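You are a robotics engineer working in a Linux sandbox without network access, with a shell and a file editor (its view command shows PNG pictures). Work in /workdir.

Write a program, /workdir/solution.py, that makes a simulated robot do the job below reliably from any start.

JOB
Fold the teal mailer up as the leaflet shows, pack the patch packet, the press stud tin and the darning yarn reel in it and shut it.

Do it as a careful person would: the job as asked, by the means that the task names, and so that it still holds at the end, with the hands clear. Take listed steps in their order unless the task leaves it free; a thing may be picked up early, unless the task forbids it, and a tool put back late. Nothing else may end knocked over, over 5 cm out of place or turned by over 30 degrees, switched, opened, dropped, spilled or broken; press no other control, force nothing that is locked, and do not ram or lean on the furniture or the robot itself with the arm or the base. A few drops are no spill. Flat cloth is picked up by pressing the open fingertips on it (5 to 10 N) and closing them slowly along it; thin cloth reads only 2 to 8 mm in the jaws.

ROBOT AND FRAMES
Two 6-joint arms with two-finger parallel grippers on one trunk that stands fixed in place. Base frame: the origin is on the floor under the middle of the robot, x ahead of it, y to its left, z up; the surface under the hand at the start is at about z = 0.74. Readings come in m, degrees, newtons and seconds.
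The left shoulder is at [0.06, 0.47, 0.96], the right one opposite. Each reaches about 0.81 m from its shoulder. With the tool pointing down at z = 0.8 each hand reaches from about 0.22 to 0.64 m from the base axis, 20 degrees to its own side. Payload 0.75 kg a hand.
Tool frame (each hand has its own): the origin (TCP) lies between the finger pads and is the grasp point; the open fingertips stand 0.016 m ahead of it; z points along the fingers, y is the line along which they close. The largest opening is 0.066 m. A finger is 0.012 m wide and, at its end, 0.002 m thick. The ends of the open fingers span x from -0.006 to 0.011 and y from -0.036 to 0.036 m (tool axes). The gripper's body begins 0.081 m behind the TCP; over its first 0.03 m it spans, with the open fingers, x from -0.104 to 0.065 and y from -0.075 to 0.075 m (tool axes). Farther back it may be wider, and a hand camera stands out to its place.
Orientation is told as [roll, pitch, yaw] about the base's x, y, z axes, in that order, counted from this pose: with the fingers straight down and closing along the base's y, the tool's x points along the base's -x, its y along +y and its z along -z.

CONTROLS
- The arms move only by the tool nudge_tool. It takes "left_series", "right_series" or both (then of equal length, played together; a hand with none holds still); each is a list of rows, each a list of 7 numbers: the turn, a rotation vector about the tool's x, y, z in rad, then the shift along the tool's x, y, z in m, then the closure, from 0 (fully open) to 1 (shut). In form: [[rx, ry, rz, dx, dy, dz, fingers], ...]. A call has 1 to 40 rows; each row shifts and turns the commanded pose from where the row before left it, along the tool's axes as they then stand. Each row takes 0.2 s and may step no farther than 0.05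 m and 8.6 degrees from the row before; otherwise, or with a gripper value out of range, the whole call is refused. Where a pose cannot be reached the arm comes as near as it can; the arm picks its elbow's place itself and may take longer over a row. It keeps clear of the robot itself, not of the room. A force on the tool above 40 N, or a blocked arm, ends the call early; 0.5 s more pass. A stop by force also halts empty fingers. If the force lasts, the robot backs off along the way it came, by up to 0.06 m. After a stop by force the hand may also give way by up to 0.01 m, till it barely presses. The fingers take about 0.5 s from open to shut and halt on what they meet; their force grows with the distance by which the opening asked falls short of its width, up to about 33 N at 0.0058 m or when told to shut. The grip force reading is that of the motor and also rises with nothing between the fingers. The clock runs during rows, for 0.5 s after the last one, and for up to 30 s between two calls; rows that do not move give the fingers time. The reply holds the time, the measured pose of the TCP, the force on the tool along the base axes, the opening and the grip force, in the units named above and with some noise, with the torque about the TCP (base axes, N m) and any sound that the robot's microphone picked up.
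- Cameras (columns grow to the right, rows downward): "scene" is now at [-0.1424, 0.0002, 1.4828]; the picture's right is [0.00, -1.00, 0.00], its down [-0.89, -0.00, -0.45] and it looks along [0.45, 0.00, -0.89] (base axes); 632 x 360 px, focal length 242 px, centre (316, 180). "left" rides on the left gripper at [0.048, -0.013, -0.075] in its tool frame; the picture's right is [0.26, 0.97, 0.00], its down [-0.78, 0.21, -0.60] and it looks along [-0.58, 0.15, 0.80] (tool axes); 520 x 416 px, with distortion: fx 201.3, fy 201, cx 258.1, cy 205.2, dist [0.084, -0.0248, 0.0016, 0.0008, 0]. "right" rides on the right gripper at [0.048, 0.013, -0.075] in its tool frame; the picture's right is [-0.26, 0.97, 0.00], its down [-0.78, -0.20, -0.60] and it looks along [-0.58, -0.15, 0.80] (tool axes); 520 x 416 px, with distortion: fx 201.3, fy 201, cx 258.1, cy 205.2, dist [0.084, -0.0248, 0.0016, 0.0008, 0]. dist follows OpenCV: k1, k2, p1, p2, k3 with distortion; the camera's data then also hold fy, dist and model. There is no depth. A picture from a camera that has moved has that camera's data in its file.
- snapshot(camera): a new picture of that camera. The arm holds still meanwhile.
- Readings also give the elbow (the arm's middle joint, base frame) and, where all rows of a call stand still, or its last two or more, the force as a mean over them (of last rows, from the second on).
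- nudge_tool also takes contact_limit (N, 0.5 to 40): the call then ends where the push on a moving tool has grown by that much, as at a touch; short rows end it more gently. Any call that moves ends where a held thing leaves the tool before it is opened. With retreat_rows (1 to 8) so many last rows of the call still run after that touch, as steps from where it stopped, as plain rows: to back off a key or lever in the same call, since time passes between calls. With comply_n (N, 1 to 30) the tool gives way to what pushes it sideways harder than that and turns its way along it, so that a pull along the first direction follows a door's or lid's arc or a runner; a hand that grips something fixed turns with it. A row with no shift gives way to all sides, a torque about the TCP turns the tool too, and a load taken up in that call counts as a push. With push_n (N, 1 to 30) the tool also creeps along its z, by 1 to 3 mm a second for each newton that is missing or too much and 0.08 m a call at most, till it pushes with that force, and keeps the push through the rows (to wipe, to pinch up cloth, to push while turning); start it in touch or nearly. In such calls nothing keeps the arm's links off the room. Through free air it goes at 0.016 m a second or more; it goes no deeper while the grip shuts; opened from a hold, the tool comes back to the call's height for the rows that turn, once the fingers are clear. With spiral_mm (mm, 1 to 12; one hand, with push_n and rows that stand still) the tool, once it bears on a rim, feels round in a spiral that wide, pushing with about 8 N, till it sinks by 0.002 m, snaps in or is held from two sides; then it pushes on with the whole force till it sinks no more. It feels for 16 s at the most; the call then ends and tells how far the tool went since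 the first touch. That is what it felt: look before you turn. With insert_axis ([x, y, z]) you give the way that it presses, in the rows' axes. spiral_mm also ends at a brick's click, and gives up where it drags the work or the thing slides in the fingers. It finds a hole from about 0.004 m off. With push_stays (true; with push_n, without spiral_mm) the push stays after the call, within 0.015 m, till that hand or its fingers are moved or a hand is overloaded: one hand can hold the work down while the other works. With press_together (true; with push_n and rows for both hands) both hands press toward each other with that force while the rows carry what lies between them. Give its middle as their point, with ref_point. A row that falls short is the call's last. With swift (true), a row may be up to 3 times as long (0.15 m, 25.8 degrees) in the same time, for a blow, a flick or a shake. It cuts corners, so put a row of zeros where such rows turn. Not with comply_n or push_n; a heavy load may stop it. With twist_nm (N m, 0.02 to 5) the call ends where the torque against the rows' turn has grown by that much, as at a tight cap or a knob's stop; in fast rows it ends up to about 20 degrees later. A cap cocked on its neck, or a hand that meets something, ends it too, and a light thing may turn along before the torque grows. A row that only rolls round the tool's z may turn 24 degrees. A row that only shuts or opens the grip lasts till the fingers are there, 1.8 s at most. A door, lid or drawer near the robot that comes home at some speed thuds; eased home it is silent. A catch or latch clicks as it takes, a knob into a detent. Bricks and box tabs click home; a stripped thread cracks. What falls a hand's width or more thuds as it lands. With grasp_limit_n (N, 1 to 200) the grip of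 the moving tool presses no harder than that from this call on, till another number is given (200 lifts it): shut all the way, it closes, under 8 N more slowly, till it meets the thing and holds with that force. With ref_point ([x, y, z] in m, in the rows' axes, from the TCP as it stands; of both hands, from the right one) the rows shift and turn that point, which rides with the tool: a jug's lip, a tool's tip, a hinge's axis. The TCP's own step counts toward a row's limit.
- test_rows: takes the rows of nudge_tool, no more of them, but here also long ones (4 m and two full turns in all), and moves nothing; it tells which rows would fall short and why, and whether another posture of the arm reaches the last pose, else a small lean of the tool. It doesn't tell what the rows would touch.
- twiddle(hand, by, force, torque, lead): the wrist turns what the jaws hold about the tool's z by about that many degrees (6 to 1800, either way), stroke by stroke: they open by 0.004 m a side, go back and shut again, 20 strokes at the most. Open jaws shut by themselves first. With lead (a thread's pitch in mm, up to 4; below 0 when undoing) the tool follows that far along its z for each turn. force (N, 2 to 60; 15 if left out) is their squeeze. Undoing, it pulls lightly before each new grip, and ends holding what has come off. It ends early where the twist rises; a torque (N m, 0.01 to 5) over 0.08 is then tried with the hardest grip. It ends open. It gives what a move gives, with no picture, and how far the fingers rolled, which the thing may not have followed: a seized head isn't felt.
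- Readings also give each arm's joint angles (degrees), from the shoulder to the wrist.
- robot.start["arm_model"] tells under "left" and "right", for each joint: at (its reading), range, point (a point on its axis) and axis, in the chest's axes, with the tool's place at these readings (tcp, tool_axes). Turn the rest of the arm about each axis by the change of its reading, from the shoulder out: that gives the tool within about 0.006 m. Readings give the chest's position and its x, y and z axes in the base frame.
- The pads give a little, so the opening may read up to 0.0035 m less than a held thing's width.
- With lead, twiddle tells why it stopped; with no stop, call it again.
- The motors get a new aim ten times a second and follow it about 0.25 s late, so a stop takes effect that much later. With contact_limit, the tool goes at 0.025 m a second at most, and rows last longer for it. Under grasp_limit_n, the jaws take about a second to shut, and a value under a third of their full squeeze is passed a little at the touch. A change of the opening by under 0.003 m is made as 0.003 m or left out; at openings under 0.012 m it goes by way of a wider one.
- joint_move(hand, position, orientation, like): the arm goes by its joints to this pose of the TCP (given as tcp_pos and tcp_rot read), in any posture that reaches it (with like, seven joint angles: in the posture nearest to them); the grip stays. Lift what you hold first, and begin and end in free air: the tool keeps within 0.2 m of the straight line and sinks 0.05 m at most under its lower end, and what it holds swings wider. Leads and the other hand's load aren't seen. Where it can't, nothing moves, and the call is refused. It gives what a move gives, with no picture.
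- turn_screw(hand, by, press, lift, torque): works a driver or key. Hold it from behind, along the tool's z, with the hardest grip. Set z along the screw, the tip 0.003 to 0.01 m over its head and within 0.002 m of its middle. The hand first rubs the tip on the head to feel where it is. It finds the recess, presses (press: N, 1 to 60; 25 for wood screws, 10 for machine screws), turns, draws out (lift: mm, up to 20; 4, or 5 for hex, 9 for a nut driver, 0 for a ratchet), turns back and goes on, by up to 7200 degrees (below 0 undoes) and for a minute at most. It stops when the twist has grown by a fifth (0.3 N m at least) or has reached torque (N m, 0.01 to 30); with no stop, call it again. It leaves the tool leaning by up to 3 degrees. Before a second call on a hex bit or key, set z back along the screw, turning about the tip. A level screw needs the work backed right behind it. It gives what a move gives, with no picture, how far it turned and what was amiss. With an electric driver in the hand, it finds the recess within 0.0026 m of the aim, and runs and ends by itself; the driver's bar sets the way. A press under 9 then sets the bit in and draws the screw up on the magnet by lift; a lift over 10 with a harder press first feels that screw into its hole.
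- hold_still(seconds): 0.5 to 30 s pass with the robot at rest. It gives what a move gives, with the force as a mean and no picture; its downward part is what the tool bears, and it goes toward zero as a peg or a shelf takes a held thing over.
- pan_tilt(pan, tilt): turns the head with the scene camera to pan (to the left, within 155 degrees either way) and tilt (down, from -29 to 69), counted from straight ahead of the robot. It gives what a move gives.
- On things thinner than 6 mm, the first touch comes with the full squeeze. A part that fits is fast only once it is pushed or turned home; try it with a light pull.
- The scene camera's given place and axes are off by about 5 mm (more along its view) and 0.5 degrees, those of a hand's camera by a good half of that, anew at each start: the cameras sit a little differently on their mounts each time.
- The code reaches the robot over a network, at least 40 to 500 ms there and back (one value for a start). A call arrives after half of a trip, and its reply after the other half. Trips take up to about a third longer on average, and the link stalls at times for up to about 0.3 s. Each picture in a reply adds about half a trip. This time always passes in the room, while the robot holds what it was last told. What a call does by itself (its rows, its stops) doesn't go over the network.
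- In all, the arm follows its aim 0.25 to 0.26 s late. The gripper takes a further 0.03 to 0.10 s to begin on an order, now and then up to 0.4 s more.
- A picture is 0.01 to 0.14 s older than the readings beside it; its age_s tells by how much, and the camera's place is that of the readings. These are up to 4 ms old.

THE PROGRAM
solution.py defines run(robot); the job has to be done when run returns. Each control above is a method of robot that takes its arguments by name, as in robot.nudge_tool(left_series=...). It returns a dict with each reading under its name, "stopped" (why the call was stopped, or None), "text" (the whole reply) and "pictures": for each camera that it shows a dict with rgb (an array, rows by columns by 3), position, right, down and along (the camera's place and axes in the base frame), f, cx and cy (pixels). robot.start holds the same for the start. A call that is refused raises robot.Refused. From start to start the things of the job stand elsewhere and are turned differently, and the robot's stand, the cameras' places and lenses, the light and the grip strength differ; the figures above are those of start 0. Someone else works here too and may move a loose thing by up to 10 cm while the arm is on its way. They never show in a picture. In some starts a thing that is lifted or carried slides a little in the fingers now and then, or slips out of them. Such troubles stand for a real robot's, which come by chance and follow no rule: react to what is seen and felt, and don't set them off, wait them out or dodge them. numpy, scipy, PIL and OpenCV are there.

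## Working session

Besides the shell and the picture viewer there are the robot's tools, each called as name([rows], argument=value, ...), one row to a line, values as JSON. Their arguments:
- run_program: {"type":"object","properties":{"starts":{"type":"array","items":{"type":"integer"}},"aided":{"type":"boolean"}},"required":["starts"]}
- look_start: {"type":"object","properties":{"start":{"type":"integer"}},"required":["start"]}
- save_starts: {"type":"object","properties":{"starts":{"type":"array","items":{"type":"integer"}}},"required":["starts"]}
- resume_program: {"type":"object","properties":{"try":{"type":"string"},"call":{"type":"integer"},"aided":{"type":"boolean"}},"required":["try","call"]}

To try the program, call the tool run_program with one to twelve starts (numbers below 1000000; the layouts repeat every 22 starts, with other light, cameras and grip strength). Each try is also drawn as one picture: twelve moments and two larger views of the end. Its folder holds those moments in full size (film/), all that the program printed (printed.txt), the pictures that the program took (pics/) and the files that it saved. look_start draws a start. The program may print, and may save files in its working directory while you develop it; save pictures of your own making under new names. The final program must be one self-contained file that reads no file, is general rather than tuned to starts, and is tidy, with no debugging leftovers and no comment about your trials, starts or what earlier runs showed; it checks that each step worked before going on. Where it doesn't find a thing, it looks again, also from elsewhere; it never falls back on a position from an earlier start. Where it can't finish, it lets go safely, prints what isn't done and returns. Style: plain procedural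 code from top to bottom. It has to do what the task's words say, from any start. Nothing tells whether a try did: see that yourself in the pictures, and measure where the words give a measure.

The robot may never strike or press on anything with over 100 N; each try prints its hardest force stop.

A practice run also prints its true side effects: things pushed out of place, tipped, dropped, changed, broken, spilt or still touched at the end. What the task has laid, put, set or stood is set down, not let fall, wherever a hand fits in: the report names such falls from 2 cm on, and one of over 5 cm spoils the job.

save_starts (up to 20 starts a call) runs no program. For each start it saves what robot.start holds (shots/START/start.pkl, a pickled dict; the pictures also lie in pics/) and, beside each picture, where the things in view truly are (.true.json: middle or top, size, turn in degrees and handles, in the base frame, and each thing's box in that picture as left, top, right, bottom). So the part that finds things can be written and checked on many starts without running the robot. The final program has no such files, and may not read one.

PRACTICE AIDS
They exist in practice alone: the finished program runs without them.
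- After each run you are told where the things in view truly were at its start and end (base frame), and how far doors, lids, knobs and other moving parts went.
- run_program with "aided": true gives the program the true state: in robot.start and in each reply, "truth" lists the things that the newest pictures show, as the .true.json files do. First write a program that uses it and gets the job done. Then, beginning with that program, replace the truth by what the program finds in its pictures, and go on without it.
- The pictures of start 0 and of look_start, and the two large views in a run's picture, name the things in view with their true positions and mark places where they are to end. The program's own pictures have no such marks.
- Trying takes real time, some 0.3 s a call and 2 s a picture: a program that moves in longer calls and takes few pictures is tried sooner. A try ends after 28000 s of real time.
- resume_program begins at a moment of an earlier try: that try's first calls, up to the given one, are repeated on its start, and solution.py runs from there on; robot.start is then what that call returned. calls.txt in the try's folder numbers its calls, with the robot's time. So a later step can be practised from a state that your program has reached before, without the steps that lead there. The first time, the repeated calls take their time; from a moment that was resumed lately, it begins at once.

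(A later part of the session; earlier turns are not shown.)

```bash
cd /workdir && cat d2/a_base.py d2/b_move.py
```

```text
import re

import cv2
import numpy as np
from scipy.optimize import least_squares
from scipy.spatial.transform import Rotation

# All lengths are in mm and all angles in degrees, in the table frame: X to the robot's right,
# Y ahead, Z up from the table top. A hand or a side is -1 (left) or +1 (right).
LEFT, RIGHT, SCENE = -1, 1, 0
HAND = {LEFT: "left", RIGHT: "right"}
TO_TABLE = np.array([[0.0, -1, 0], [1, 0, 0], [0, 0, 1]])
TABLE_Z = 740.0
TABLE_EDGE = 223.0
EYE = np.eye(3)
UP = EYE[2]
DOWNWARD = np.diag([-1.0, 1, -1])
NO_PUSH = np.zeros(3)
S = {}


# ---------------------------------------------------------------- small geometry

def vec(*v):
    return np.array(v, float)


def unit(v):
    return np.asarray(v, float) / np.linalg.norm(v)


def cos(a):
    return np.cos(np.radians(a))


def sin(a):
    return np.sin(np.radians(a))


def wrap(a, period=360):
    return (a + period / 2) % period - period / 2


def turn(v):
    return cv2.Rodrigues(np.radians(np.asarray(v, float)))[0]


def turn_of(R):
    return np.degrees(Rotation.from_matrix(R).as_rotvec())


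def rx(a):
    return turn((a, 0, 0))


def ry(a):
    return turn((0, a, 0))


def rz(a):
    return turn((0, 0, a))


def tool(wrist, camera):
    """Tool axes from the direction tip -> wrist and the side that the camera is on."""
    z = -unit(wrist)
    x = unit(vec(*camera) - z * (z @ camera))
    return np.column_stack([x, np.cross(z, x), z])


def to_table(p):
    return TO_TABLE @ (1000 * np.asarray(p, float)) - TABLE_Z * UP


# ---------------------------------------------------------------- the arms

TIP = 16.0
WRIST = 216.0
UPPER_ARM = vec(59.5, 0, 300)
FOREARM = 300.0
JOINT_LOW = vec(-172, -101, 5, -170, -101, -170)
JOINT_HIGH = vec(172, 67, 175, 170, 122, 170)
JOINT_STIFFNESS = vec(100, 265, 227, 25, 70, 10)
JOINT_FRICTION = vec(0.17, 0.38, 0.36, 0.19, 0.23, 0.22)
FRICTION_PER_NM = vec(0, 0.106, 0.058, 0.05, 0.05, 0)
SAG_PER_NM = vec(0, 0.161, 0.106, 0.37, 0.147, 0)


def shoulder(s):
    return vec(470 * s, 60, 220)


def chain(s, q):
    """Fingertip pose, and the point and axis of each joint."""
    R1 = rz(90 + s * q[0]) @ ry(q[1])
    R2 = R1 @ ry(q[2])
    R3 = R2 @ rz(s * q[3])
    R = R3 @ ry(q[4]) @ rz(s * q[5])
    base = shoulder(s)
    elbow = base + R1 @ UPPER_ARM
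    wrist = elbow + FOREARM * R2[:, 2]
    points = np.array([base, base, elbow, wrist, wrist, wrist])
    axes = np.array([s * UP, R1[:, 1], R1[:, 1], s * R2[:, 2], R3[:, 1], s * R[:, 2]])
    return wrist + WRIST * R[:, 2], R, points, axes


def fk(s, q):
    return chain(s, q)[:2]


def postures(s, p, R):
    """Both wrist postures that put the fingertips at a pose."""
    w = p - WRIST * R[:, 2] - shoulder(s)
    upper = np.linalg.norm(UPPER_ARM)
    kink = np.degrees(np.arctan2(UPPER_ARM[0], UPPER_ARM[2]))
    e = np.arccos(np.clip((w @ w - upper ** 2 - FOREARM ** 2) / (2 * upper * FOREARM), -1, 1))
    lean = np.arctan2(np.hypot(w[0], w[1]), w[2]) - np.arctan2(FOREARM * np.sin(e), upper + FOREARM * np.cos(e))
    heading = np.degrees(np.arctan2(-w[0], w[1]))
    q1, q2 = np.degrees(lean) - kink, np.degrees(e) + kink
    M = (rz(90 + heading) @ ry(q1 + q2)).T @ R
    a, b, c = np.degrees([np.arctan2(M[1, 2], M[0, 2]), np.arccos(np.clip(M[2, 2], -1, 1)), np.arctan2(M[2, 1], -M[2, 0])])
    return [vec(s * heading, q1, q2, s * a, b, s * c), vec(s * heading, q1, q2, wrap(s * a + 180), -b, wrap(s * c + 180))]


def ik(s, p, R, near):
    """The joints for a pose that follow on from those given."""
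    return min((near + wrap(q - near) for q in postures(s, p, R)), key=lambda q: abs(q - near).sum())


def lead(s, q, rising, push):
    """How far the joints' command has to lie beyond q to make up for their friction, the arm's weight and a push."""
    p, R, points, axes = chain(s, q)
    torques = lambda at, force, joints: np.cross(axes, at - points) @ force * (np.arange(6) < joints) / 1000
    weight = (torques(0.25 * points[0] + 0.75 * points[2], -7.7 * UP, 2) + torques((points[2] + points[3]) / 2, -7.3 * UP, 3)
              + torques(points[3] + 100 * R[:, 2], -9.4 * UP, 6))
    friction = JOINT_FRICTION + FRICTION_PER_NM * abs(weight)
    return (2 * rising - 1) * friction - SAG_PER_NM * weight + np.degrees(torques(p, push, 6) / JOINT_STIFFNESS)


# ---------------------------------------------------------------- the mailer

CARD = 2.8
MID = CARD / 2


def make_panels():
    """Name -> parent, a point on the crease, its axis and the outline, all on the flat blank."""
    panels = {
        "base": (None, None, None, [(-93.3, -54), (93.3, -54), (93.3, 54), (-93.3, 54)]),
        "front": ("base", (0, -54), (-1, 0), [(-90, -111.5), (-11.3, -111.5), (-7.8, -103.5), (0, -100.2), (7.8, -103.5),
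                                              (11.3, -111.5), (90, -111.5), (90, -54), (-90, -54)]),
        "back": ("base", (0, 54), (1, 0), [(-90, 54), (90, 54), (90, 111.8), (-90, 111.8)]),
        "lid": ("back", (0, 111.8), (1, 0), [(-82.5, 111.8), (82.5, 111.8), (82.5, 216.4), (-82.5, 216.4)]),
        "tuck": ("lid", (0, 216.4), (1, 0), [(-76.9, 216.4), (76.9, 216.4), (76.9, 250), (72.2, 259.7), (65.7, 264.9), (57, 267.5),
                                             (-57, 267.5), (-65.7, 264.9), (-72.2, 259.7), (-76.9, 250)]),
    }
    paired = [
        ("front ear", "front", [(90, -109.4), (113, -108.4), (139.3, -94), (139.3, -57.3), (90, -57.3)]),
        ("back ear", "back", [(90, 57.3), (139.3, 57.3), (139.3, 94), (113, 108.4), (90, 109.4)]),
        ("wing", "lid", [(82.5, 113.5), (100, 121), (109, 128.5), (118.7, 140), (130.3, 159), (130.3, 193), (82.5, 208.4)]),
        ("outer", "base", [(93.3, -55.1), (151.4, -55.1), (151.4, 55.1), (93.3, 55.1)]),
        ("top", "outer", [(151.4, -51.2), (158.1, -51.2), (158.1, 51.2), (151.4, 51.2)]),
        ("inner", "top", [(158.1, -51.1), (213.7, -47.9), (213.7, 47.9), (158.1, 51.1)]),
    ]
    for name, parent, outline in paired:
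        for s in (LEFT, RIGHT):
            mirrored = [(s * x, y) for x, y in outline][::s]
            panels[side(s, name)] = (parent if parent in panels else side(s, parent), (s * outline[0][0], 0), (0, -s), mirrored)
    return panels


def side(s, name):
    return HAND[s] + " " + name


PANELS = make_panels()
CREASES = list(PANELS)[1:]


def frames(box):
    """For each panel, the motion that takes it from the flat blank to where it is."""
    out = {"base": (box["p"], box["R"])}
    for name in CREASES:
        parent, point, axis, _ = PANELS[name]
        point, R = vec(*point, MID), turn(box[name] * vec(*axis, 0))
        p0, R0 = out[parent]
        out[name] = (p0 + R0 @ (point - R @ point), R0 @ R)
    return out


def flat_box(x, y, yaw=0):
    return dict({name: 0.0 for name in CREASES}, p=vec(x, y, 0), R=rz(yaw))


def tipped(box, point, rotation, shift=(0, 0, 0)):
    """The box turned about one of its points by a rotation vector in its own axes, then shifted."""
    R = box["R"] @ turn(rotation)
    return dict(box, R=R, p=box["p"] + (box["R"] - R) @ vec(*point) + shift)


# ---------------------------------------------------------------- moving

def require(good, trouble):
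    if not good:
        raise RuntimeError(trouble)


def joints_read(s):
    return np.delete(np.array(S["reply"][HAND[s] + "_joint angles"], float), 2)


def pose_read(s):
    roll, pitch, yaw = S["reply"][HAND[s] + "_tcp_rot"]
    R = TO_TABLE @ rz(yaw) @ ry(pitch) @ rx(roll) @ DOWNWARD
    return to_table(S["reply"][HAND[s] + "_tcp_pos"]) + TIP * R[:, 2], R


def motor_joints(s):
    return ik(s, *pose_read(s), joints_read(s))


def gap(s):
    return 1000 * S["reply"][HAND[s] + "_finger_gap"]


def true_pose(s, q):
    """Where the fingertips truly are at these readings. An arm errs in its joints' zeros and its shoulder's pose."""
    zeros, shift, tilt = np.split(S["arm"][s], (6, 9))
    p, R = fk(s, q + zeros)
    return shoulder(s) + shift + turn(tilt) @ (p - shoulder(s)), turn(tilt) @ R


def joints_for(s, p, R, near):
    zeros, shift, tilt = np.split(S["arm"][s], (6, 9))
    return ik(s, shoulder(s) + (p - shoulder(s) - shift) @ turn(tilt), turn(tilt).T @ R, near + zeros) - zeros


def tip_pose(s):
    return true_pose(s, motor_joints(s))


def take_over(s):
    """Goes on from where the hand is; a joint move to that place makes the robot's commanded pose known."""
    q, (p, R) = motor_joints(s), tip_pose(s)
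    S["aim"][s] = dict(S["aim"].get(s, dict(gap=min(gap(s), 66.0))), p=p, R=R, push=NO_PUSH)
    S["joints"][s], S["heading"][s], S["trim"][s] = q, np.full(6, 0.5), np.zeros(6)
    p, R = S["command"][s] = fk(s, q + lead(s, q, 0.5, NO_PUSH))
    position = (p - TIP * R[:, 2] + TABLE_Z * UP) @ TO_TABLE / 1000
    orientation = Rotation.from_matrix(TO_TABLE.T @ R @ DOWNWARD).as_euler("xyz", degrees=True)
    try:
        S["reply"] = S["robot"].joint_move(hand=HAND[s], position=position.tolist(), orientation=orientation.tolist(),
                                           like=S["reply"][HAND[s] + "_joint angles"])
        dev_after()
    except S["robot"].Refused as e:
        dev_note("REFUSED", e)
        S["command"][s] = pose_read(s)


def begin(robot):
    S.update(robot=robot, reply=robot.start, command={}, joints={}, aim={}, heading={}, trim={}, hold={}, heard="", things={},
             arm={s: np.zeros(12) for s in HAND}, mount={s: np.zeros(6) for s in (*HAND, SCENE)},
             doubt=dict.fromkeys(CREASES, 0.5), widths={})


def row_to(s, aim):
    """The row that takes the true fingertips to an aim, allowing for the joints' errors, friction and give."""
    q = joints_for(s, aim["p"], aim["R"], S["joints"][s])
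    S["trim"][s] = S["trim"][s] * np.exp(-abs(q - S["joints"][s]).max() / 15)
    S["heading"][s] = rising = np.clip(S["heading"][s] + (q - S["joints"][s]) / 0.15, 0, 1)
    S["joints"][s], S["aim"][s] = q, aim
    p, R = fk(s, q + lead(s, q, rising, aim["push"]) + S["trim"][s])
    p0, R0 = S["command"][s]
    tcp = p0 - TIP * R0[:, 2]
    shift, spin = R0.T @ (p - TIP * R[:, 2] - tcp), turn_of(R0.T @ R)
    shift *= min(1, 49.5 / (np.linalg.norm(shift) + 1e-9))
    spin *= min(1, 8.5 / (np.linalg.norm(spin) + 1e-9))
    R = R0 @ turn(spin)
    S["command"][s] = (tcp + R0 @ shift + TIP * R[:, 2], R)
    return [float(v) for v in (*np.radians(spin), *(shift / 1000), np.clip(1 - aim["gap"] / 66, 0, 1))]


def play(tracks, **options):
    """Runs a list of aims for each hand, one aim a row."""
    count, done = max(len(track) for track in tracks.values()), 0
    while done < count:
        rows = range(done, min(done + 40, count))
        series = {HAND[s] + "_series": [row_to(s, track[min(i, len(track) - 1)]) for i in rows] for s, track in tracks.items()}
        S["reply"] = reply = S["robot"].nudge_tool(**series, **options)
        S["heard"] += reply["text"]
        dev_after()
        if reply["stopped"] or "out of reach" in reply["text"]:
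            short = max(np.linalg.norm(tip_pose(s)[0] - S["aim"][s]["p"]) for s in tracks)
            for s in tracks:
                take_over(s)
            require("left the tool" in reply["text"] if reply["stopped"] else short < 15, "a move was cut short")
        check_grips()
        done += int(re.search(r"stopped in row (\d+)", reply["text"])[1]) if reply["stopped"] else len(rows)


def check_grips():
    for s, width in S["widths"].items():
        require(gap(s) > 0.4 * width, "the %s hand lost its grip" % HAND[s])


def wait(seconds):
    S["reply"] = S["robot"].hold_still(seconds=seconds)


def settle(*hands, within=1.5, tries=3):
    """Trims the command until the fingertips are at their aim."""
    for _ in range(tries):
        off = [s for s in hands if np.linalg.norm(tip_pose(s)[0] - S["aim"][s]["p"]) > within]
        if not off:
            return
        for s in off:
            q = motor_joints(s)
            missing = S["joints"][s] - q
            onward = (missing > 0) == (S["heading"][s] > 0.5)
            S["trim"][s] = S["trim"][s] + np.where(onward, missing, 0)
            S["joints"][s] = np.where(onward, S["joints"][s], q)
        play({s: [S["aim"][s]] * 2 for s in off})


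def between(s, a, b, q, count):
    """Aims from a to b: a straight line for the tips; where b names a wrist posture, the turn goes by the joints."""
    spin = turn_of(a["R"].T @ b["R"])
    q = ik(s, a["p"], a["R"], q)
    goal = ik(s, b["p"], b["R"], q)
    wide = "wrist" in b
    if wide:
        goal = postures(s, b["p"], b["R"])[b["wrist"] < 0]
    steps = np.arange(1, count + 1) / count
    turns = [fk(s, q + (goal - q) * u)[1] if wide else a["R"] @ turn(spin * u) for u in steps]
    return [dict({k: a[k] + (b[k] - a[k]) * u for k in ("p", "gap", "push")}, R=R) for u, R in zip(steps, turns)], goal


def move(ways, step=25, **options):
    """Takes each hand through its list of goals; the hands reach goals of the same number together."""
    tracks = {s: [] for s in ways}
    last = {s: (S["aim"][s], S["joints"][s]) for s in ways}
    for i in range(max(len(way) for way in ways.values())):
        goals = {s: dict(last[s][0], **(way[i] if i < len(way) else {})) for s, way in ways.items()}
        count = 1
        for s, goal in goals.items():
            aim, q = last[s]
            probe = [aim] + between(s, aim, goal, q, 6)[0]
            swing = 6 * max(np.linalg.norm(turn_of(a["R"].T @ b["R"])) for a, b in zip(probe, probe[1:]))
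            travel = max(np.linalg.norm(goal["p"] - aim["p"]), 2 * abs(goal["gap"] - aim["gap"]))
            count = max(count, goal.pop("rows", 1), int(np.ceil(max(travel / step, swing / 7.5))))
        for s, goal in goals.items():
            aims, q = between(s, last[s][0], goal, last[s][1], count)
            tracks[s] += aims
            last[s] = (aims[-1], q)
    dev_check(tracks, None)
    play(tracks, **options)


def on(panel, point, R=None, box=None, **more):
    """A goal given on the flat blank, riding with a panel."""
    p0, R0 = frames(box or S["box"])[panel]
    return dict(more, p=p0 + R0 @ vec(*point), **({} if R is None else {"R": R0 @ R}))


def backed(goal, distance, **more):
    return dict(goal, p=goal["p"] - distance * goal["R"][:, 2], **more)


def follow(*boxes, step=18, swing=6, push=None, **options):
    """Takes the mailer through the given shapes and places; the hands that hold it ride with their panels."""
    tracks, shapes = {s: [] for s in S["hold"]}, []
    for b in boxes:
        a = S["box"]
        spin = turn_of(a["R"].T @ b["R"])
        blend = lambda u: dict({k: a[k] + (b[k] - a[k]) * u for k in ["p"] + CREASES}, R=a["R"] @ turn(spin * u))
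        count = 1
        for hold in S["hold"].values():
            probe = [on(*hold, box=blend(u)) for u in np.linspace(0, 1, 5)]
            for g, h in zip(probe, probe[1:]):
                count = max(count, 4 * np.linalg.norm(h["p"] - g["p"]) / step, 4 * np.linalg.norm(turn_of(g["R"].T @ h["R"])) / swing)
        count = int(np.ceil(count))
        for i in range(1, count + 1):
            shapes.append(blend(i / count))
            for s, hold in S["hold"].items():
                tracks[s].append(dict(S["aim"][s], **on(*hold, box=shapes[-1]), push=vec(*(push or {}).get(s, (0, 0, 0)))))
        S["box"] = b
    dev_check(tracks, shapes)
    play(tracks, **options)


def shaped(**angles):
    return dict(S["box"], **angles)
```

```bash
cd /workdir && cat d2/h_steps.py
```

```text
# ---------------------------------------------------------------- gripping the mailer

HOME, TRAY_HOME = 378, 372


def lid_grip(s):
    return "lid", vec(64 * s, 154, MID), tool((s * cos(20), sin(20), 0), (0, -1, 0))


def wall_grip(s, lean=37, x=25):
    return "front", vec(x * s, -76, MID), tool((s * sin(lean), -cos(lean), 0), (s, 0, 0))


def pinch(grips, distance, opening, via=None):
    """Each hand comes to its grip along its fingers, looks from close by and takes the card."""
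    move({s: [*(via or {}).get(s, ()), backed(on(*grip), distance, gap=opening, wrist=1)] for s, grip in grips.items()})
    for _ in range(3):
        expected = {s: on(*grip)["p"] for s, grip in grips.items()}
        look(*grips)
        if all(np.linalg.norm(on(*grip)["p"] - expected[s]) < 12 for s, grip in grips.items()):
            break
        move({s: [backed(on(*grip), distance)] for s, grip in grips.items()})
    move({s: [backed(on(*grip), 0.6 * distance), on(*grip)] for s, grip in grips.items()})
    settle(*grips, within=3, tries=1)
    move({s: [dict(gap=0, rows=4), dict(rows=2)] for s in grips})
    require(all(1 < gap(s) < 5 for s in grips), "the fingers missed the card")
    S["hold"].update(grips)
    S["widths"].update(dict.fromkeys(grips, 2))
    look(*grips)


def let_go(hands, distance, opening):
    for s in hands:
        del S["hold"][s], S["widths"][s]
    move({s: [dict(gap=opening, rows=3, push=NO_PUSH), {}, backed(S["aim"][s], distance, gap=opening, push=NO_PUSH)] for s in hands})


def bent(angles, doubt=4):
    S["box"] = dict(S["box"], **angles)
    S["doubt"].update(dict.fromkeys(angles, doubt))


# ---------------------------------------------------------------- front and back walls

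# For pulling and for pushing the blank: where a fingertip lands, where it seats, its wrist's and its camera's side.
EAR_NOTCH = dict(landing=(155, 71), seat=(145.5, 61), wrist=(0.2, -0.2, 1), camera=(1, 1, 0))
WING_NOTCH = dict(landing=(116, 119), seat=(104.5, 116), wrist=(-0.12, 0.12, 1), camera=(-1, -1, 0))


def slide_to(y):
    """Two fingertips in the blank's notches push it until it lies square in the middle, at this distance."""
    def at(s, spot, z, box, **more):
        notch, mirror = notches[s], vec(s, 1, 1)
        return on("base", mirror * (*notch[spot], z), tool(mirror * notch["wrist"], mirror * notch["camera"]), box=box, **more)

    place = lambda: vec(*S["box"]["p"][:2], yaw_of(S["box"]))
    missing = lambda: vec(0, y, 0) - place()
    for _ in range(6):
        look()
        if (abs(missing()) < (12, 3.5, 2.2)).all():
            return
        onward = {s: (vec(145 * s, y, 0) - on("base", (145 * s, 0, 0))["p"]) @ S["box"]["R"][:, 1] for s in HAND}
        notches = {s: WING_NOTCH if onward[s] > 0 else EAR_NOTCH for s in HAND}
        dev_note("onward", onward)
        move({s: [at(s, "landing", 45, S["box"], gap=0, wrist=1)] for s in HAND})
        expected = missing()
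        look(LEFT, RIGHT)
        if abs(missing() - expected).max() > 6:
            continue
        ahead = place()
        box = flat_box(*ahead)
        move({s: [at(s, "landing", 8, box)] for s in HAND})
        settle(LEFT, RIGHT, within=3, tries=1)
        move({s: [at(s, "landing", 0, box, rows=2), {}, at(s, "seat", 0, box, rows=3, push=-2 * UP)] for s in HAND})
        for gain in (0.95, 0.8, 0.8, 0.8, 0.8):
            way = [flat_box(*(ahead + u * gain * missing())) for u in np.linspace(0.2, 1, 5)]
            ahead = ahead + gain * missing()
            move({s: [*(at(s, "seat", 0, box) for box in way), {}] for s in HAND}, step=8)
            lag = np.mean([S["aim"][s]["p"] - tip_pose(s)[0] for s in HAND], 0)
            S["box"] = flat_box(*(ahead - lag * (1, 1, 0)))
            look(LEFT, RIGHT)
            dev_note("tips", *[(S["box"]["R"].T @ (tip_pose(s)[0] - S["box"]["p"])).round(1) for s in HAND], *[(tip_pose(s)[0] - S["aim"][s]["p"]).round() for s in HAND])
            if (abs(missing()) < (8, 2, 1.3)).all() or abs(ahead - place()).max() > 30:
                break
        clear = {s: tip_pose(s)[0] + 4 * unit(at(s, "landing", 0, S["box"])["p"] - at(s, "seat", 0, S["box"])["p"]) for s in HAND}
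        move({s: [dict(p=clear[s], rows=2), dict(p=clear[s] + 6 * UP, rows=2, push=NO_PUSH), dict(p=clear[s] + (60 * s, 0, 110))] for s in HAND})
    require(False, "the mailer does not come to lie square")


def take_by_lid():
    """The right hand presses the front wall down over the table's edge, so the lid rises for the left hand."""
    slide_to(TABLE_EDGE + 68)
    flat = S["box"]
    R = tool((0.3, 0.42, 1), (0, 1, 0))
    press = lambda z, **more: on("base", (35, -103, z), R, box=flat, **more)
    raised = lambda a: tipped(flat, (0, TABLE_EDGE - flat["p"][1], 0), (a, 0, 0))
    ready = backed(on(*lid_grip(LEFT), box=raised(28)), 90, gap=66, wrist=1)
    move({RIGHT: [on("base", (110, 20, 100)), on("base", (60, -40, 100), R, wrist=1), press(25)],
          LEFT: [on("base", (-150, 60, 150)), ready]})
    settle(RIGHT)
    move({RIGHT: [press(4, rows=3), press(-12, rows=5)]})
    S["box"] = raised(28)
    look(LEFT, others=[raised(a) for a in range(0, 46, 3)])
    require(S["box"]["p"][2] > 22, "the lid did not rise")
    pinch({LEFT: lid_grip(LEFT)}, 70, 66)
    move({RIGHT: [press(10, rows=3), on("base", (45, -95, 50), box=flat), on("base", (130, -60, 190), box=flat), parked(RIGHT)]})


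def pitched(y, z, a, x=0, **angles):
    return shaped(p=vec(x, y, z), R=rx(-a), **angles)


def take_by_front():
    """The left hand lifts the blank by its lid and holds the front wall out for the right hand."""
    follow(tipped(pitched(HOME, 0, 0), (0, -110, 0), (22, 0, 0), (-10, -70, 34)), pitched(325, 145, 0, -30), pitched(345, 200, 25, -30))
    bent({name: S["box"][name] for name in ("front", "back", "lid")}, 3)
    grip = wall_grip(RIGHT, 21, 64)
    pinch({RIGHT: grip}, 70, 66, via={RIGHT: [dict(on(*grip), p=vec(170, 250, 320), wrist=1)]})


def fold_back_wall():
    """The hands on the lid and on the front wall fold the back wall far over, so that it stays upright."""
    follow(pitched(360, 160, 32, -20, front=6, back=50, lid=0), pitched(HOME, 110, 46, front=12, back=120))
    settle(LEFT, RIGHT, within=3, tries=1)
    follow(pitched(HOME, 110, 46, front=12, back=158, lid=-11))
    for _ in range(5):
        settle(LEFT, RIGHT, tries=1)
        wait(2.5)
    dev_peek()
    S["trim"] = {s: np.zeros(6) for s in HAND}
    follow(pitched(HOME, 80, 25, front=40, back=95, lid=0), pitched(HOME, 25, 5, front=80, back=90), pitched(HOME, 6, 0, front=89, back=90))
    settle(LEFT, RIGHT, within=3, tries=2)
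    bent({side(s, "back ear"): -8 for s in HAND}, 5)
    look(LEFT, RIGHT)
    follow(shaped(p=vec(0, HOME, 1), R=EYE, front=92, back=89, lid=0))
    let_go([LEFT], 80, 60)
    look(LEFT)
    require(S["box"]["back"] > 78, "the back wall does not stay up")


def raise_walls():
    if LEFT not in S["hold"]:
        make_room()
        take_by_lid()
    if RIGHT not in S["hold"]:
        take_by_front()
    mark("both")
    fold_back_wall()


def hold_front(s, y=HOME):
    """Hand s takes over the front wall, stands it upright and sets the mailer down square in the middle."""
    if s not in S["hold"]:
        grip = wall_grip(s)
        pinch({s: grip}, 60, 30, via={s: [backed(on(*grip), 110, wrist=1)]})
    if -s in S["hold"]:
        let_go([-s], 70, 30)
        move({-s: [on("base", (-200 * s, -60, 170))]})
    level = shaped(p=vec(0, y, 1), R=EYE, front=91)
    follow(dict(level, p=vec(0, y, 5)), level)
    settle(s, within=2.5, tries=1)
    look()





# ---------------------------------------------------------------- ears and side walls

def finger(point, R, opening, other, **more):
    """A goal that puts one fingertip at a point of the mailer, with the second finger toward the side given."""
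    half = R[:, 1] * np.sign(R[:, 1] @ other) * opening / 2
    return on("base", vec(*point) + half, R, gap=opening, **more)


def fold_ear(s, wall):
    """Pushes an ear round its crease with one finger and squeezes it toward its wall."""
    f = 1 if wall == "back" else -1
    name = side(s, wall + " ear")
    R = tool((s * sin(61), -0.06 * f, cos(61)), (0, -0.04, -1))
    at = lambda x, y, opening, **more: finger((s * x, f * y, 33), R, opening, (0, f, 0), **more)
    hold_front(-s)
    ready = at(122, 85, 42)
    move({s: [dict(ready, p=ready["p"] + vec(70 * s, 0, 45), wrist=1), ready]})
    move({s: [at(124, 56, 44), at(120, 38, 46), at(108, 26, 48), dict(rows=4), at(92, 20, 48), at(84, 20, 45), at(74, 22, 39),
              at(62, 30, 29), at(58, 42, 14)]}, step=12)
    wait(2.5)
    bent({name: 160}, 2)
    look()
    squeezed = gap(s) < 19 and np.linalg.norm(tip_pose(s)[0] - at(58, 42, 14)["p"]) < 8
    dev_note("ear", round(gap(s), 1), tip_pose(s)[0] - at(58, 42, 14)["p"])
    loose = at(66, 25, 35)["p"]
    move({s: [at(66, 25, 35), dict(p=loose + vec(22 * s, 0, 36)), dict(p=loose + vec(110 * s, 0, 55))]})
    bent({name: 95}, 6)
    look(s, others=[shaped(**{name: a}) for a in range(-20, 75, 10)])
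    require(squeezed and 78 < S["box"][name] < 112, "the %s does not stay folded" % name)


def leaning(s, a):
    """Tool axes for the work on a side wall: leaning outward by a, and back from the lid when nearly upright."""
    return ry(s * a) @ rx(np.interp(a, (0, 10, 30), (30, 15, 0))) @ tool((0, 0, 1), (0, -1, 0))


def roll_wall(s):
    """Gets a finger under a side panel, curls it over the ears and squeezes it down inside."""
    at = lambda x, z, a, opening, **more: finger((s * x, np.interp(z, (30, 80), (2, -12)), z), leaning(s, a), opening, (s, 0, 0), **more)
    curled = lambda *angles: dict(zip((side(s, part) for part in ("outer", "top", "inner")), angles))
    hold_front(-s)
    level = S["box"]
    if level[side(s, "outer")] < 30:
        ready, under = at(250, 50, 55, 0, wrist=1), at(185, 38, 55, 0)
        rolled = dict(tipped(level, (-93.3 * s, 0, 0), (0, -14 * s, 0)), **{side(-s, "outer"): max(level[side(-s, "outer")], 14)})
        move({s: [dict(ready, p=ready["p"] + 60 * UP)]})
        follow(rolled)
        move({s: [ready, under]})
        follow(level)
        way = [at(165, 62, 48, 0), at(135, 80, 30, 0)]
    else:
        way = [at(160, 120, 30, 0, wrist=1)]
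    S["heard"] = ""
    bent(curled(52, 35, 65), 8)
    move({s: [*way, at(102, 84, 10, 20), at(78, 73, 0, 36), at(68, 62, 0, 40), at(63, 45, 0, 42), at(62, 18, 0, 40)]}, step=12)
    dev_peek()
    move({s: [at(68, 22, 0, 32, rows=2), at(76, 27, 0, 21, rows=3), at(82, 32, 0, 13, rows=3), at(86.5, 35, 0, 7, rows=3), dict(rows=2)]})
    squeezed = gap(s)
    move({s: [at(86.5, 30, 0, 7, rows=4, push=-12 * UP), dict(rows=2)]})
    dev_note("gap", round(squeezed, 1), round(gap(s), 1))
    dev_peek()
    bent(curled(90, 80, 100), 2)
    move({s: [at(84, 24, 0, 12, rows=3, push=NO_PUSH), at(76, 24, 0, 28, rows=2), at(76, 80, 0, 28), at(110, 110, 20, 0)]})
    look(s, others=[shaped(**curled(a, 0.7 * a, 1.2 * a)) for a in range(0, 71, 10)])
    require(5 < squeezed < 13 and S["box"][side(s, "outer")] > 80, "the %s wall does not stay rolled" % HAND[s])


def lock_wall(s):
    """Rolls a side wall and presses on its inner ridge until both its tabs have clicked into their slots."""
    press = lambda z, **more: on("base", (68 * s, 0, z), leaning(s, 52), gap=0, **more)
    roll_wall(s)
    for force in (16, 20, 24):
        move({s: [press(75), press(57, rows=2), press(57, push=-force * UP, rows=4), dict(rows=2)]})
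        dev_peek()
        move({s: [press(60, push=NO_PUSH, rows=2), on("base", (110 * s, 0, 110))]})
        if S["heard"].count("click") >= 2:
            break
    dev_note("click", S["heard"].count("click"))
    require("click" in S["heard"], "the %s wall does not lock" % HAND[s])
    bent({side(s, "outer"): 90, side(s, "top"): 86, side(s, "inner"): 93, side(s, "front ear"): 90, side(s, "back ear"): 90}, 0.5)
    bent({"front": 89, "back": 89}, 1.5)
    look(s)


def centre_tray():
    """Leaves the tray square in the middle with both hands free, moving it by its front wall if need be."""
    if not S["hold"]:
        look()
    x, y, _ = S["box"]["p"]
    if S["hold"] or abs(x) > 20 or abs(y - TRAY_HOME) > 14 or abs(yaw_of(S["box"])) > 6:
        s = next(iter(S["hold"]), RIGHT if x + 2 * yaw_of(S["box"]) > 0 else LEFT)
        move({-s: [*outward(-s, 20), parked(-s)]})
        hold_front(s, TRAY_HOME)
        let_go([s], 70, 30)
        move({s: [on("base", (220 * s, -40, 150)), parked(s)]})
        look()


# ---------------------------------------------------------------- the things

PACKER = {PACKET: LEFT, TIN: RIGHT, REEL: RIGHT}
BERTH = {PACKET: (-41, 6), TIN: (38, 19), REEL: (5, -19)}
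HAND_SHAPE = np.array([(0, y, z) for y, z in ((36, 0), (-36, 0), (42, -25), (-42, -25), (70, -110), (-70, -110), (0, -200))]
                      + [(-100, 0, -120), (-50, 0, -120), (55, 0, -100)], float)


def grip_of(name):
    """The tool's axes and the fingertips' height for a thing in the tray; the hand leans away from the nearer wall."""
    return rx(19 + 0.42 * BERTH[name][1]) @ tool((0, 0, 1), (0, 1, 0)), SIZE[name][2] / 2 - 2


def radius_of(name):
    return np.hypot(*SIZE[name][:2]) if name == PACKET else SIZE[name][0]


def obstacles_for(name):
    """Points on the mailer's raised parts and on the other things."""
    points = [p0 + RIM[RIM_PANEL == k] @ R0.T for k, (p0, R0) in enumerate(frames(S["box"]).values())]
    for other, thing in S["things"].items():
        if other != name:
            points.append([thing["p"] + rz(a) @ vec(radius_of(other), 0, SIZE[other][2]) for a in range(0, 360, 30)])
    points = np.vstack(points)
    return points[points[:, 2] > 10]


def ease(s, p, R, obstacles):
    """How far a pose is from the arm's limits and from obstacles."""
    q = postures(s, p, R)[0]
    reach = 605 - np.linalg.norm(p - WRIST * R[:, 2] - shoulder(s))
    hand = p + HAND_SHAPE @ R.T
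    room = np.linalg.norm(hand[:, None] - obstacles, axis=2).min(initial=100)
    off_robot = min(np.maximum(hand[:, 1] - 205, hand[:, 2] - 135).min(), np.linalg.norm((hand - shoulder(s))[:, :2], axis=1).min() - 150)
    return min(*(JOINT_HIGH - q), *(q - JOINT_LOW), q[4] - 12, reach / 3, room / 2 - 4, off_robot / 2)


def pick_up(name):
    s, width = PACKER[name], 2 * SIZE[name][1]
    R, z = grip_of(name)
    over = lambda thing, yaw, up, **more: dict(more, p=thing["p"] + (z + up) * UP, R=rz(yaw) @ R)
    for _ in range(5):
        thing, obstacles = find(name), obstacles_for(name)
        yaws = thing["yaw"] + vec(-90, 90) if name == PACKET else np.arange(-165, 181, 15)
        yaw = max(yaws, key=lambda a: min(20, *(ease(s, **over(thing, a, up), obstacles=obstacles) for up in (0, 100))) - abs(a) / 100)
        aslant = dict(p=thing["p"] + rz(yaw) @ vec(0, 55, z + 35))
        move({s: [dict(p=vec(300 * s, thing["p"][1], 150), R=rz(yaw) @ R, gap=66, wrist=1), over(thing, yaw, 90), aslant, {}]})
        near = thing if dev_dry() else find_in(snap(s), name, thing["p"], (30, 30))
        if near:
            yaw += wrap(near["yaw"] - thing["yaw"], 180) * (name == PACKET)
            move({s: [over(near, yaw, 30), over(near, yaw, 0, rows=3)]})
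            settle(s, within=2, tries=1)
            play({s: [dict(S["aim"][s], gap=0)] * 8}, grasp_limit_n=7.5)
            dev_note(name, "gap", round(gap(s), 1), "yaw", yaw)
            dev_peek()
            if dev_dry() or abs(gap(s) + 1.3 - width) < 4:
                S["widths"][s] = width
                return
        open_hand(s, 66)
        move({s: [*outward(s, 100), parked(s)]})
    require(False, "the %s could not be picked up" % name)


def outward(s, lift):
    """Goals that lift a hand and take it to its side, where it is free to turn."""
    x, y, z = S["aim"][s]["p"]
    return [dict(p=vec(x, y, z + lift)), dict(p=vec(s * max(s * x, 300), y, z + lift))]


def open_hand(s, opening):
    """Opens the fingers, and only then lifts the limit on their force."""
    opened = dict(S["aim"][s], gap=min(opening, 66))
    play({s: [opened] * 4})
    play({s: [opened]}, grasp_limit_n=200)


def set_down(s, way_in, way_out):
    move({s: [*way_in[:-1], dict(way_in[-1], rows=4), dict(rows=2)]})
    dev_peek()
    open_hand(s, S["widths"].pop(s) + 6)
    move({s: [*way_out, parked(s)]})


def in_the_way(p, radius):
    """Whether a thing there would be met by the blank on its way to the table's edge, or by the later work."""
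    if abs(p[0]) < (265 if p[1] < HOME + 90 + radius else 150) + radius:
        return True
    for u in np.linspace(0, 1, 6):
        rim = RIM @ rz(u * yaw_of(S["box"])).T + u * S["box"]["p"] + (1 - u) * vec(0, TABLE_EDGE + 68, 0)
        if np.linalg.norm((rim - p)[:, :2], axis=1).min() < radius + 22:
            return True
    return False


def set_aside(name):
    """Takes a thing, just clear of the table, to the nearest free spot that it can get to in a straight line."""
    s = PACKER[name]
    pick_up(name)
    here, R = S["aim"][s]["p"], S["aim"][s]["R"]
    obstacles = obstacles_for(name)
    spots = sorted((vec(x * s, y, here[2]) for x in range(200, 420, 10) for y in range(280, 600, 10)), key=lambda p: np.linalg.norm(p - here))
    merit = lambda p: min(ease(s, here + u * (p - here), R, obstacles) + 8 * (1 - u) for u in (0.25, 0.5, 0.75, 1))
    apart = lambda p: np.linalg.norm((obstacles - p)[:, :2], axis=1).min(initial=100) > radius_of(name) + 25
    free = [p for p in spots if apart(p) and not in_the_way(p, radius_of(name) + 10)]
    spot = max(free[:60], key=lambda p: min(merit(p), 10) - np.linalg.norm(p - here) / 20)
    set_down(s, [dict(p=here + 10 * UP), dict(p=spot + 10 * UP), dict(p=spot)], [dict(p=spot + 70 * UP)])
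    S["things"][name]["p"] = spot * (1, 1, 0)


def make_room():
    for name in PACKER:
        find(name)
    for name in PACKER:
        if in_the_way(S["things"][name]["p"], radius_of(name)):
            set_aside(name)


def lies_in_tray(view, name):
    """Whether something other than teal card shows where a thing's top should be."""
    x, y = BERTH[name]
    spots = [on("base", (x + dx, y + dy, CARD + SIZE[name][2]))["p"] for dx in range(-12, 13, 4) for dy in range(-12, 13, 4)]
    share = (tealness(colours(view, project(view, np.array([spots])))) < 0.08).mean()
    dev_note("in tray", name, round(share, 2))
    return share > 0.3


def pack(name):
    s, (x, y) = PACKER[name], BERTH[name]
    R, z = grip_of(name)
    put = lambda up, dy=0: on("base", (x, y + dy, CARD + z + up), R)
    if s not in S["widths"]:
        centre_tray()
        pick_up(name)
    move({s: [*outward(s, 55), on("base", (290 * s, 0, z + 55), R, wrist=1), on("base", (190 * s, -20, z + 75), R)]})
    look(s)
    set_down(s, [on("base", (170 * s, -20, z + 85), R), put(80, -20), put(25, -3), put(0)], [put(30, -3), put(85, -20), on("base", (290 * s, -20, 140))])
    del S["things"][name]
    if dev_dry(): return
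    require(lies_in_tray(look()[0], name), "the %s is not in the tray" % name)


# ---------------------------------------------------------------- the lid

def crease_wings():
    """Both hands pinch the lid's wings and bend them inward, first together, then each far over."""
    grips = {s: (side(s, "wing"), vec(107 * s, 176, MID), tool((s * cos(65), sin(65), 0), (s, 0, 0))) for s in HAND}
    centre_tray()
    pinch(grips, 60, 40)
    wings = lambda left, right: shaped(**{"left wing": left, "right wing": right})
    for shape in (wings(55, 55), wings(106, 55), wings(55, 106)):
        follow(shape, push={s: (-2 * s, 0, 0) for s in HAND})
        wait(2.5)
        dev_peek()
    follow(dict(wings(62, 62), p=vec(0, TRAY_HOME - 5, 0), R=EYE), dict(wings(60, 60), p=vec(0, TRAY_HOME - 5, 0), R=EYE))
    let_go(HAND, 50, 16)
    bent({side(s, "wing"): 58 for s in HAND}, 8)
    look(LEFT, RIGHT)


def squeeze_wings():
    """With one finger behind the lid, the other folds each wing nearly flat, so that it stays square."""
    def at(s, angle, opening, d=32, **more):
        point = vec(s * (82.5 + d * cos(angle)), 175, MID + d * sin(angle) - opening / 2)
        return on("lid", point, tool((s * cos(8), sin(8), 0), (0, -1, 0)), gap=opening, **more)

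    centre_tray()
    move({s: [backed(at(s, 50, 54), 45, wrist=1), at(s, 50, 54), at(s, 70, 54, rows=2), at(s, 90, 52, rows=2), at(s, 110, 46, rows=2),
              at(s, 130, 35, rows=2), at(s, 145, 23, rows=2), at(s, 162, 12, rows=2)] for s in HAND})
    wait(3.5)
    dev_peek()
    move({s: [at(s, 135, 34, rows=2), at(s, 108, 66, 60, rows=4), dict(rows=2), backed(at(s, 108, 66, 60), 85)] for s in HAND})
    bent({side(s, "wing"): 95 for s in HAND}, 6)
    look(LEFT, RIGHT, others=[shaped(**{side(s, "wing"): a}) for s in HAND for a in (20, 40, 60)])
    require(all(82 < S["box"][side(s, "wing")] < 110 for s in HAND), "the wings do not stay folded")


def backstop(x, y, z, **more):
    return on("base", (x, y, z), tool((0.72, 0.45, 0.53), (0.2, -0.3, -1)), gap=0, **more)


def back_tray():
    """Sets the right fingertips against the back wall, so that the tray cannot slide away."""
    if np.linalg.norm(S["aim"][RIGHT]["p"] - backstop(30, 58, 50)["p"]) > 30:
        centre_tray()
        move({RIGHT: [backstop(170, 85, 110, wrist=1), backstop(30, 70, 50)]})
    move({RIGHT: [backstop(30, 56.5 - max(S["box"]["p"][1] - TRAY_HOME - 3, 0), 50, rows=4), {}]})
    p, onward = S["box"]["p"], S["box"]["R"][:, 1]
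    S["box"] = shaped(p=p + onward * ((tip_pose(RIGHT)[0] - p) @ onward - 57.4))


def crease_tuck():
    """The right hand backs the tray while the left pinches the tuck flap and bends it."""
    back_tray()
    grip = "tuck", vec(30, 250, MID), tool((-cos(68), sin(68), 0), (-1, 0, 0))
    pinch({LEFT: grip}, 40, 40, via={LEFT: [on("base", (-170, 40, 220)), backed(on(*grip), 50, gap=40, wrist=1)]})
    follow(shaped(lid=6, tuck=30), shaped(lid=4, tuck=70), shaped(lid=1, tuck=99), push={LEFT: (0, 0, -2)})
    wait(3)
    dev_peek()
    follow(shaped(lid=2, tuck=57))
    let_go([LEFT], 45, 24)
    bent({"tuck": 55, "lid": 1}, 5)
    look(LEFT, RIGHT, others=[shaped(tuck=a) for a in (0, 15, 30)])
    require(S["box"]["tuck"] > 42, "the tuck flap does not stay bent")


def on_tuck(lid, angle, opening, d=27, **more):
    """A goal with one fingertip on the tuck flap, bent to this angle, and the other behind the lid."""
    R = rx(-14) @ rz(np.interp(lid, (15, 40), (20, -4))) @ tool((0, 1, 0), (-1, 0, 0))
    first = vec(20, 216.4 + d * cos(angle), MID + d * sin(angle))
    return on("lid", first - R[:, 1] * np.sign(R[2, 1]) * opening / 2, R, box=shaped(lid=lid), gap=opening, **more)


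def tuck_in():
    """Holds the tuck flap bent inward and swings the lid down until the flap is behind the front wall."""
    back_tray()
    lid, start = S["box"]["lid"], S["box"]["tuck"] - 12
    move({LEFT: [backed(on_tuck(lid, start, 50), 30, wrist=1), on_tuck(lid, start, 50), on_tuck(max(lid, 4), 75, 50, rows=2),
                 on_tuck(max(lid, 15), 98, 42, rows=3), on_tuck(max(lid, 20), 110, 32, rows=3),
                 *(on_tuck(max(lid, a), 112, 31, rows=2) for a in (30, 40)), on_tuck(50, 120, 27, rows=2)]})
    settle(LEFT, within=2, tries=2)
    dev_peek()
    for lids in ((57,), (61, 65), (70,)):
        move({LEFT: [*(on_tuck(a, 120, 27, rows=2) for a in lids), {}]})
        dev_note("tuck err", (tip_pose(LEFT)[0] - S["aim"][LEFT]["p"]).round(1), (tip_pose(RIGHT)[0] - S["aim"][RIGHT]["p"]).round(1))
        dev_peek()
        require(tip_pose(LEFT)[0][2] < S["aim"][LEFT]["p"][2] + 6, "the tuck flap is caught on the front wall")


def press_lid():
    """Eases the lid on with the outer finger, then presses it home with both."""
    R = rx(38) @ tool((0, 0, 1), (-1, 0, 0))

    def at(lid, r, h, opening, **more):
        outer = on("lid", (20, 111.8 + r, -h), box=shaped(lid=lid))["p"]
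        return dict(more, R=R, gap=opening, p=outer + R[:, 1] * np.sign(-R[1, 1]) * opening / 2)

    move({LEFT: [at(70, 90, 0, 50, rows=3), at(80, 90, 0, 50, rows=2), at(80, 90, 25, 50), at(80, 90, 25, 0, rows=3)]})
    dev_peek()
    move({LEFT: [at(80, 92, 0, 0), at(92, 92, 0, 0, rows=4, push=-5 * UP)]})
    wait(4)
    dev_peek()
    move({LEFT: [at(90, 92, 60, 0, push=NO_PUSH), parked(LEFT)], RIGHT: [on("base", (50, 75, 48)), on("base", (190, 80, 110)), parked(RIGHT)]})
    bent({"lid": 90, "tuck": 90, "left wing": 90, "right wing": 90})
    wait(3)
    look(others=[shaped(lid=a, tuck=68) for a in range(0, 85, 6)])
    require(S["box"]["lid"] > 84, "the lid does not stay shut")


def shut_lid():
    if S["box"]["lid"] > 20 or np.linalg.norm(S["aim"][LEFT]["p"] - parked(LEFT)["p"]) < 1:
        bent({"tuck": 68, "lid": 40}, 6)
        look(LEFT, RIGHT, others=[shaped(lid=a) for a in range(0, 85, 6)])
    tuck_in()
    press_lid()
```

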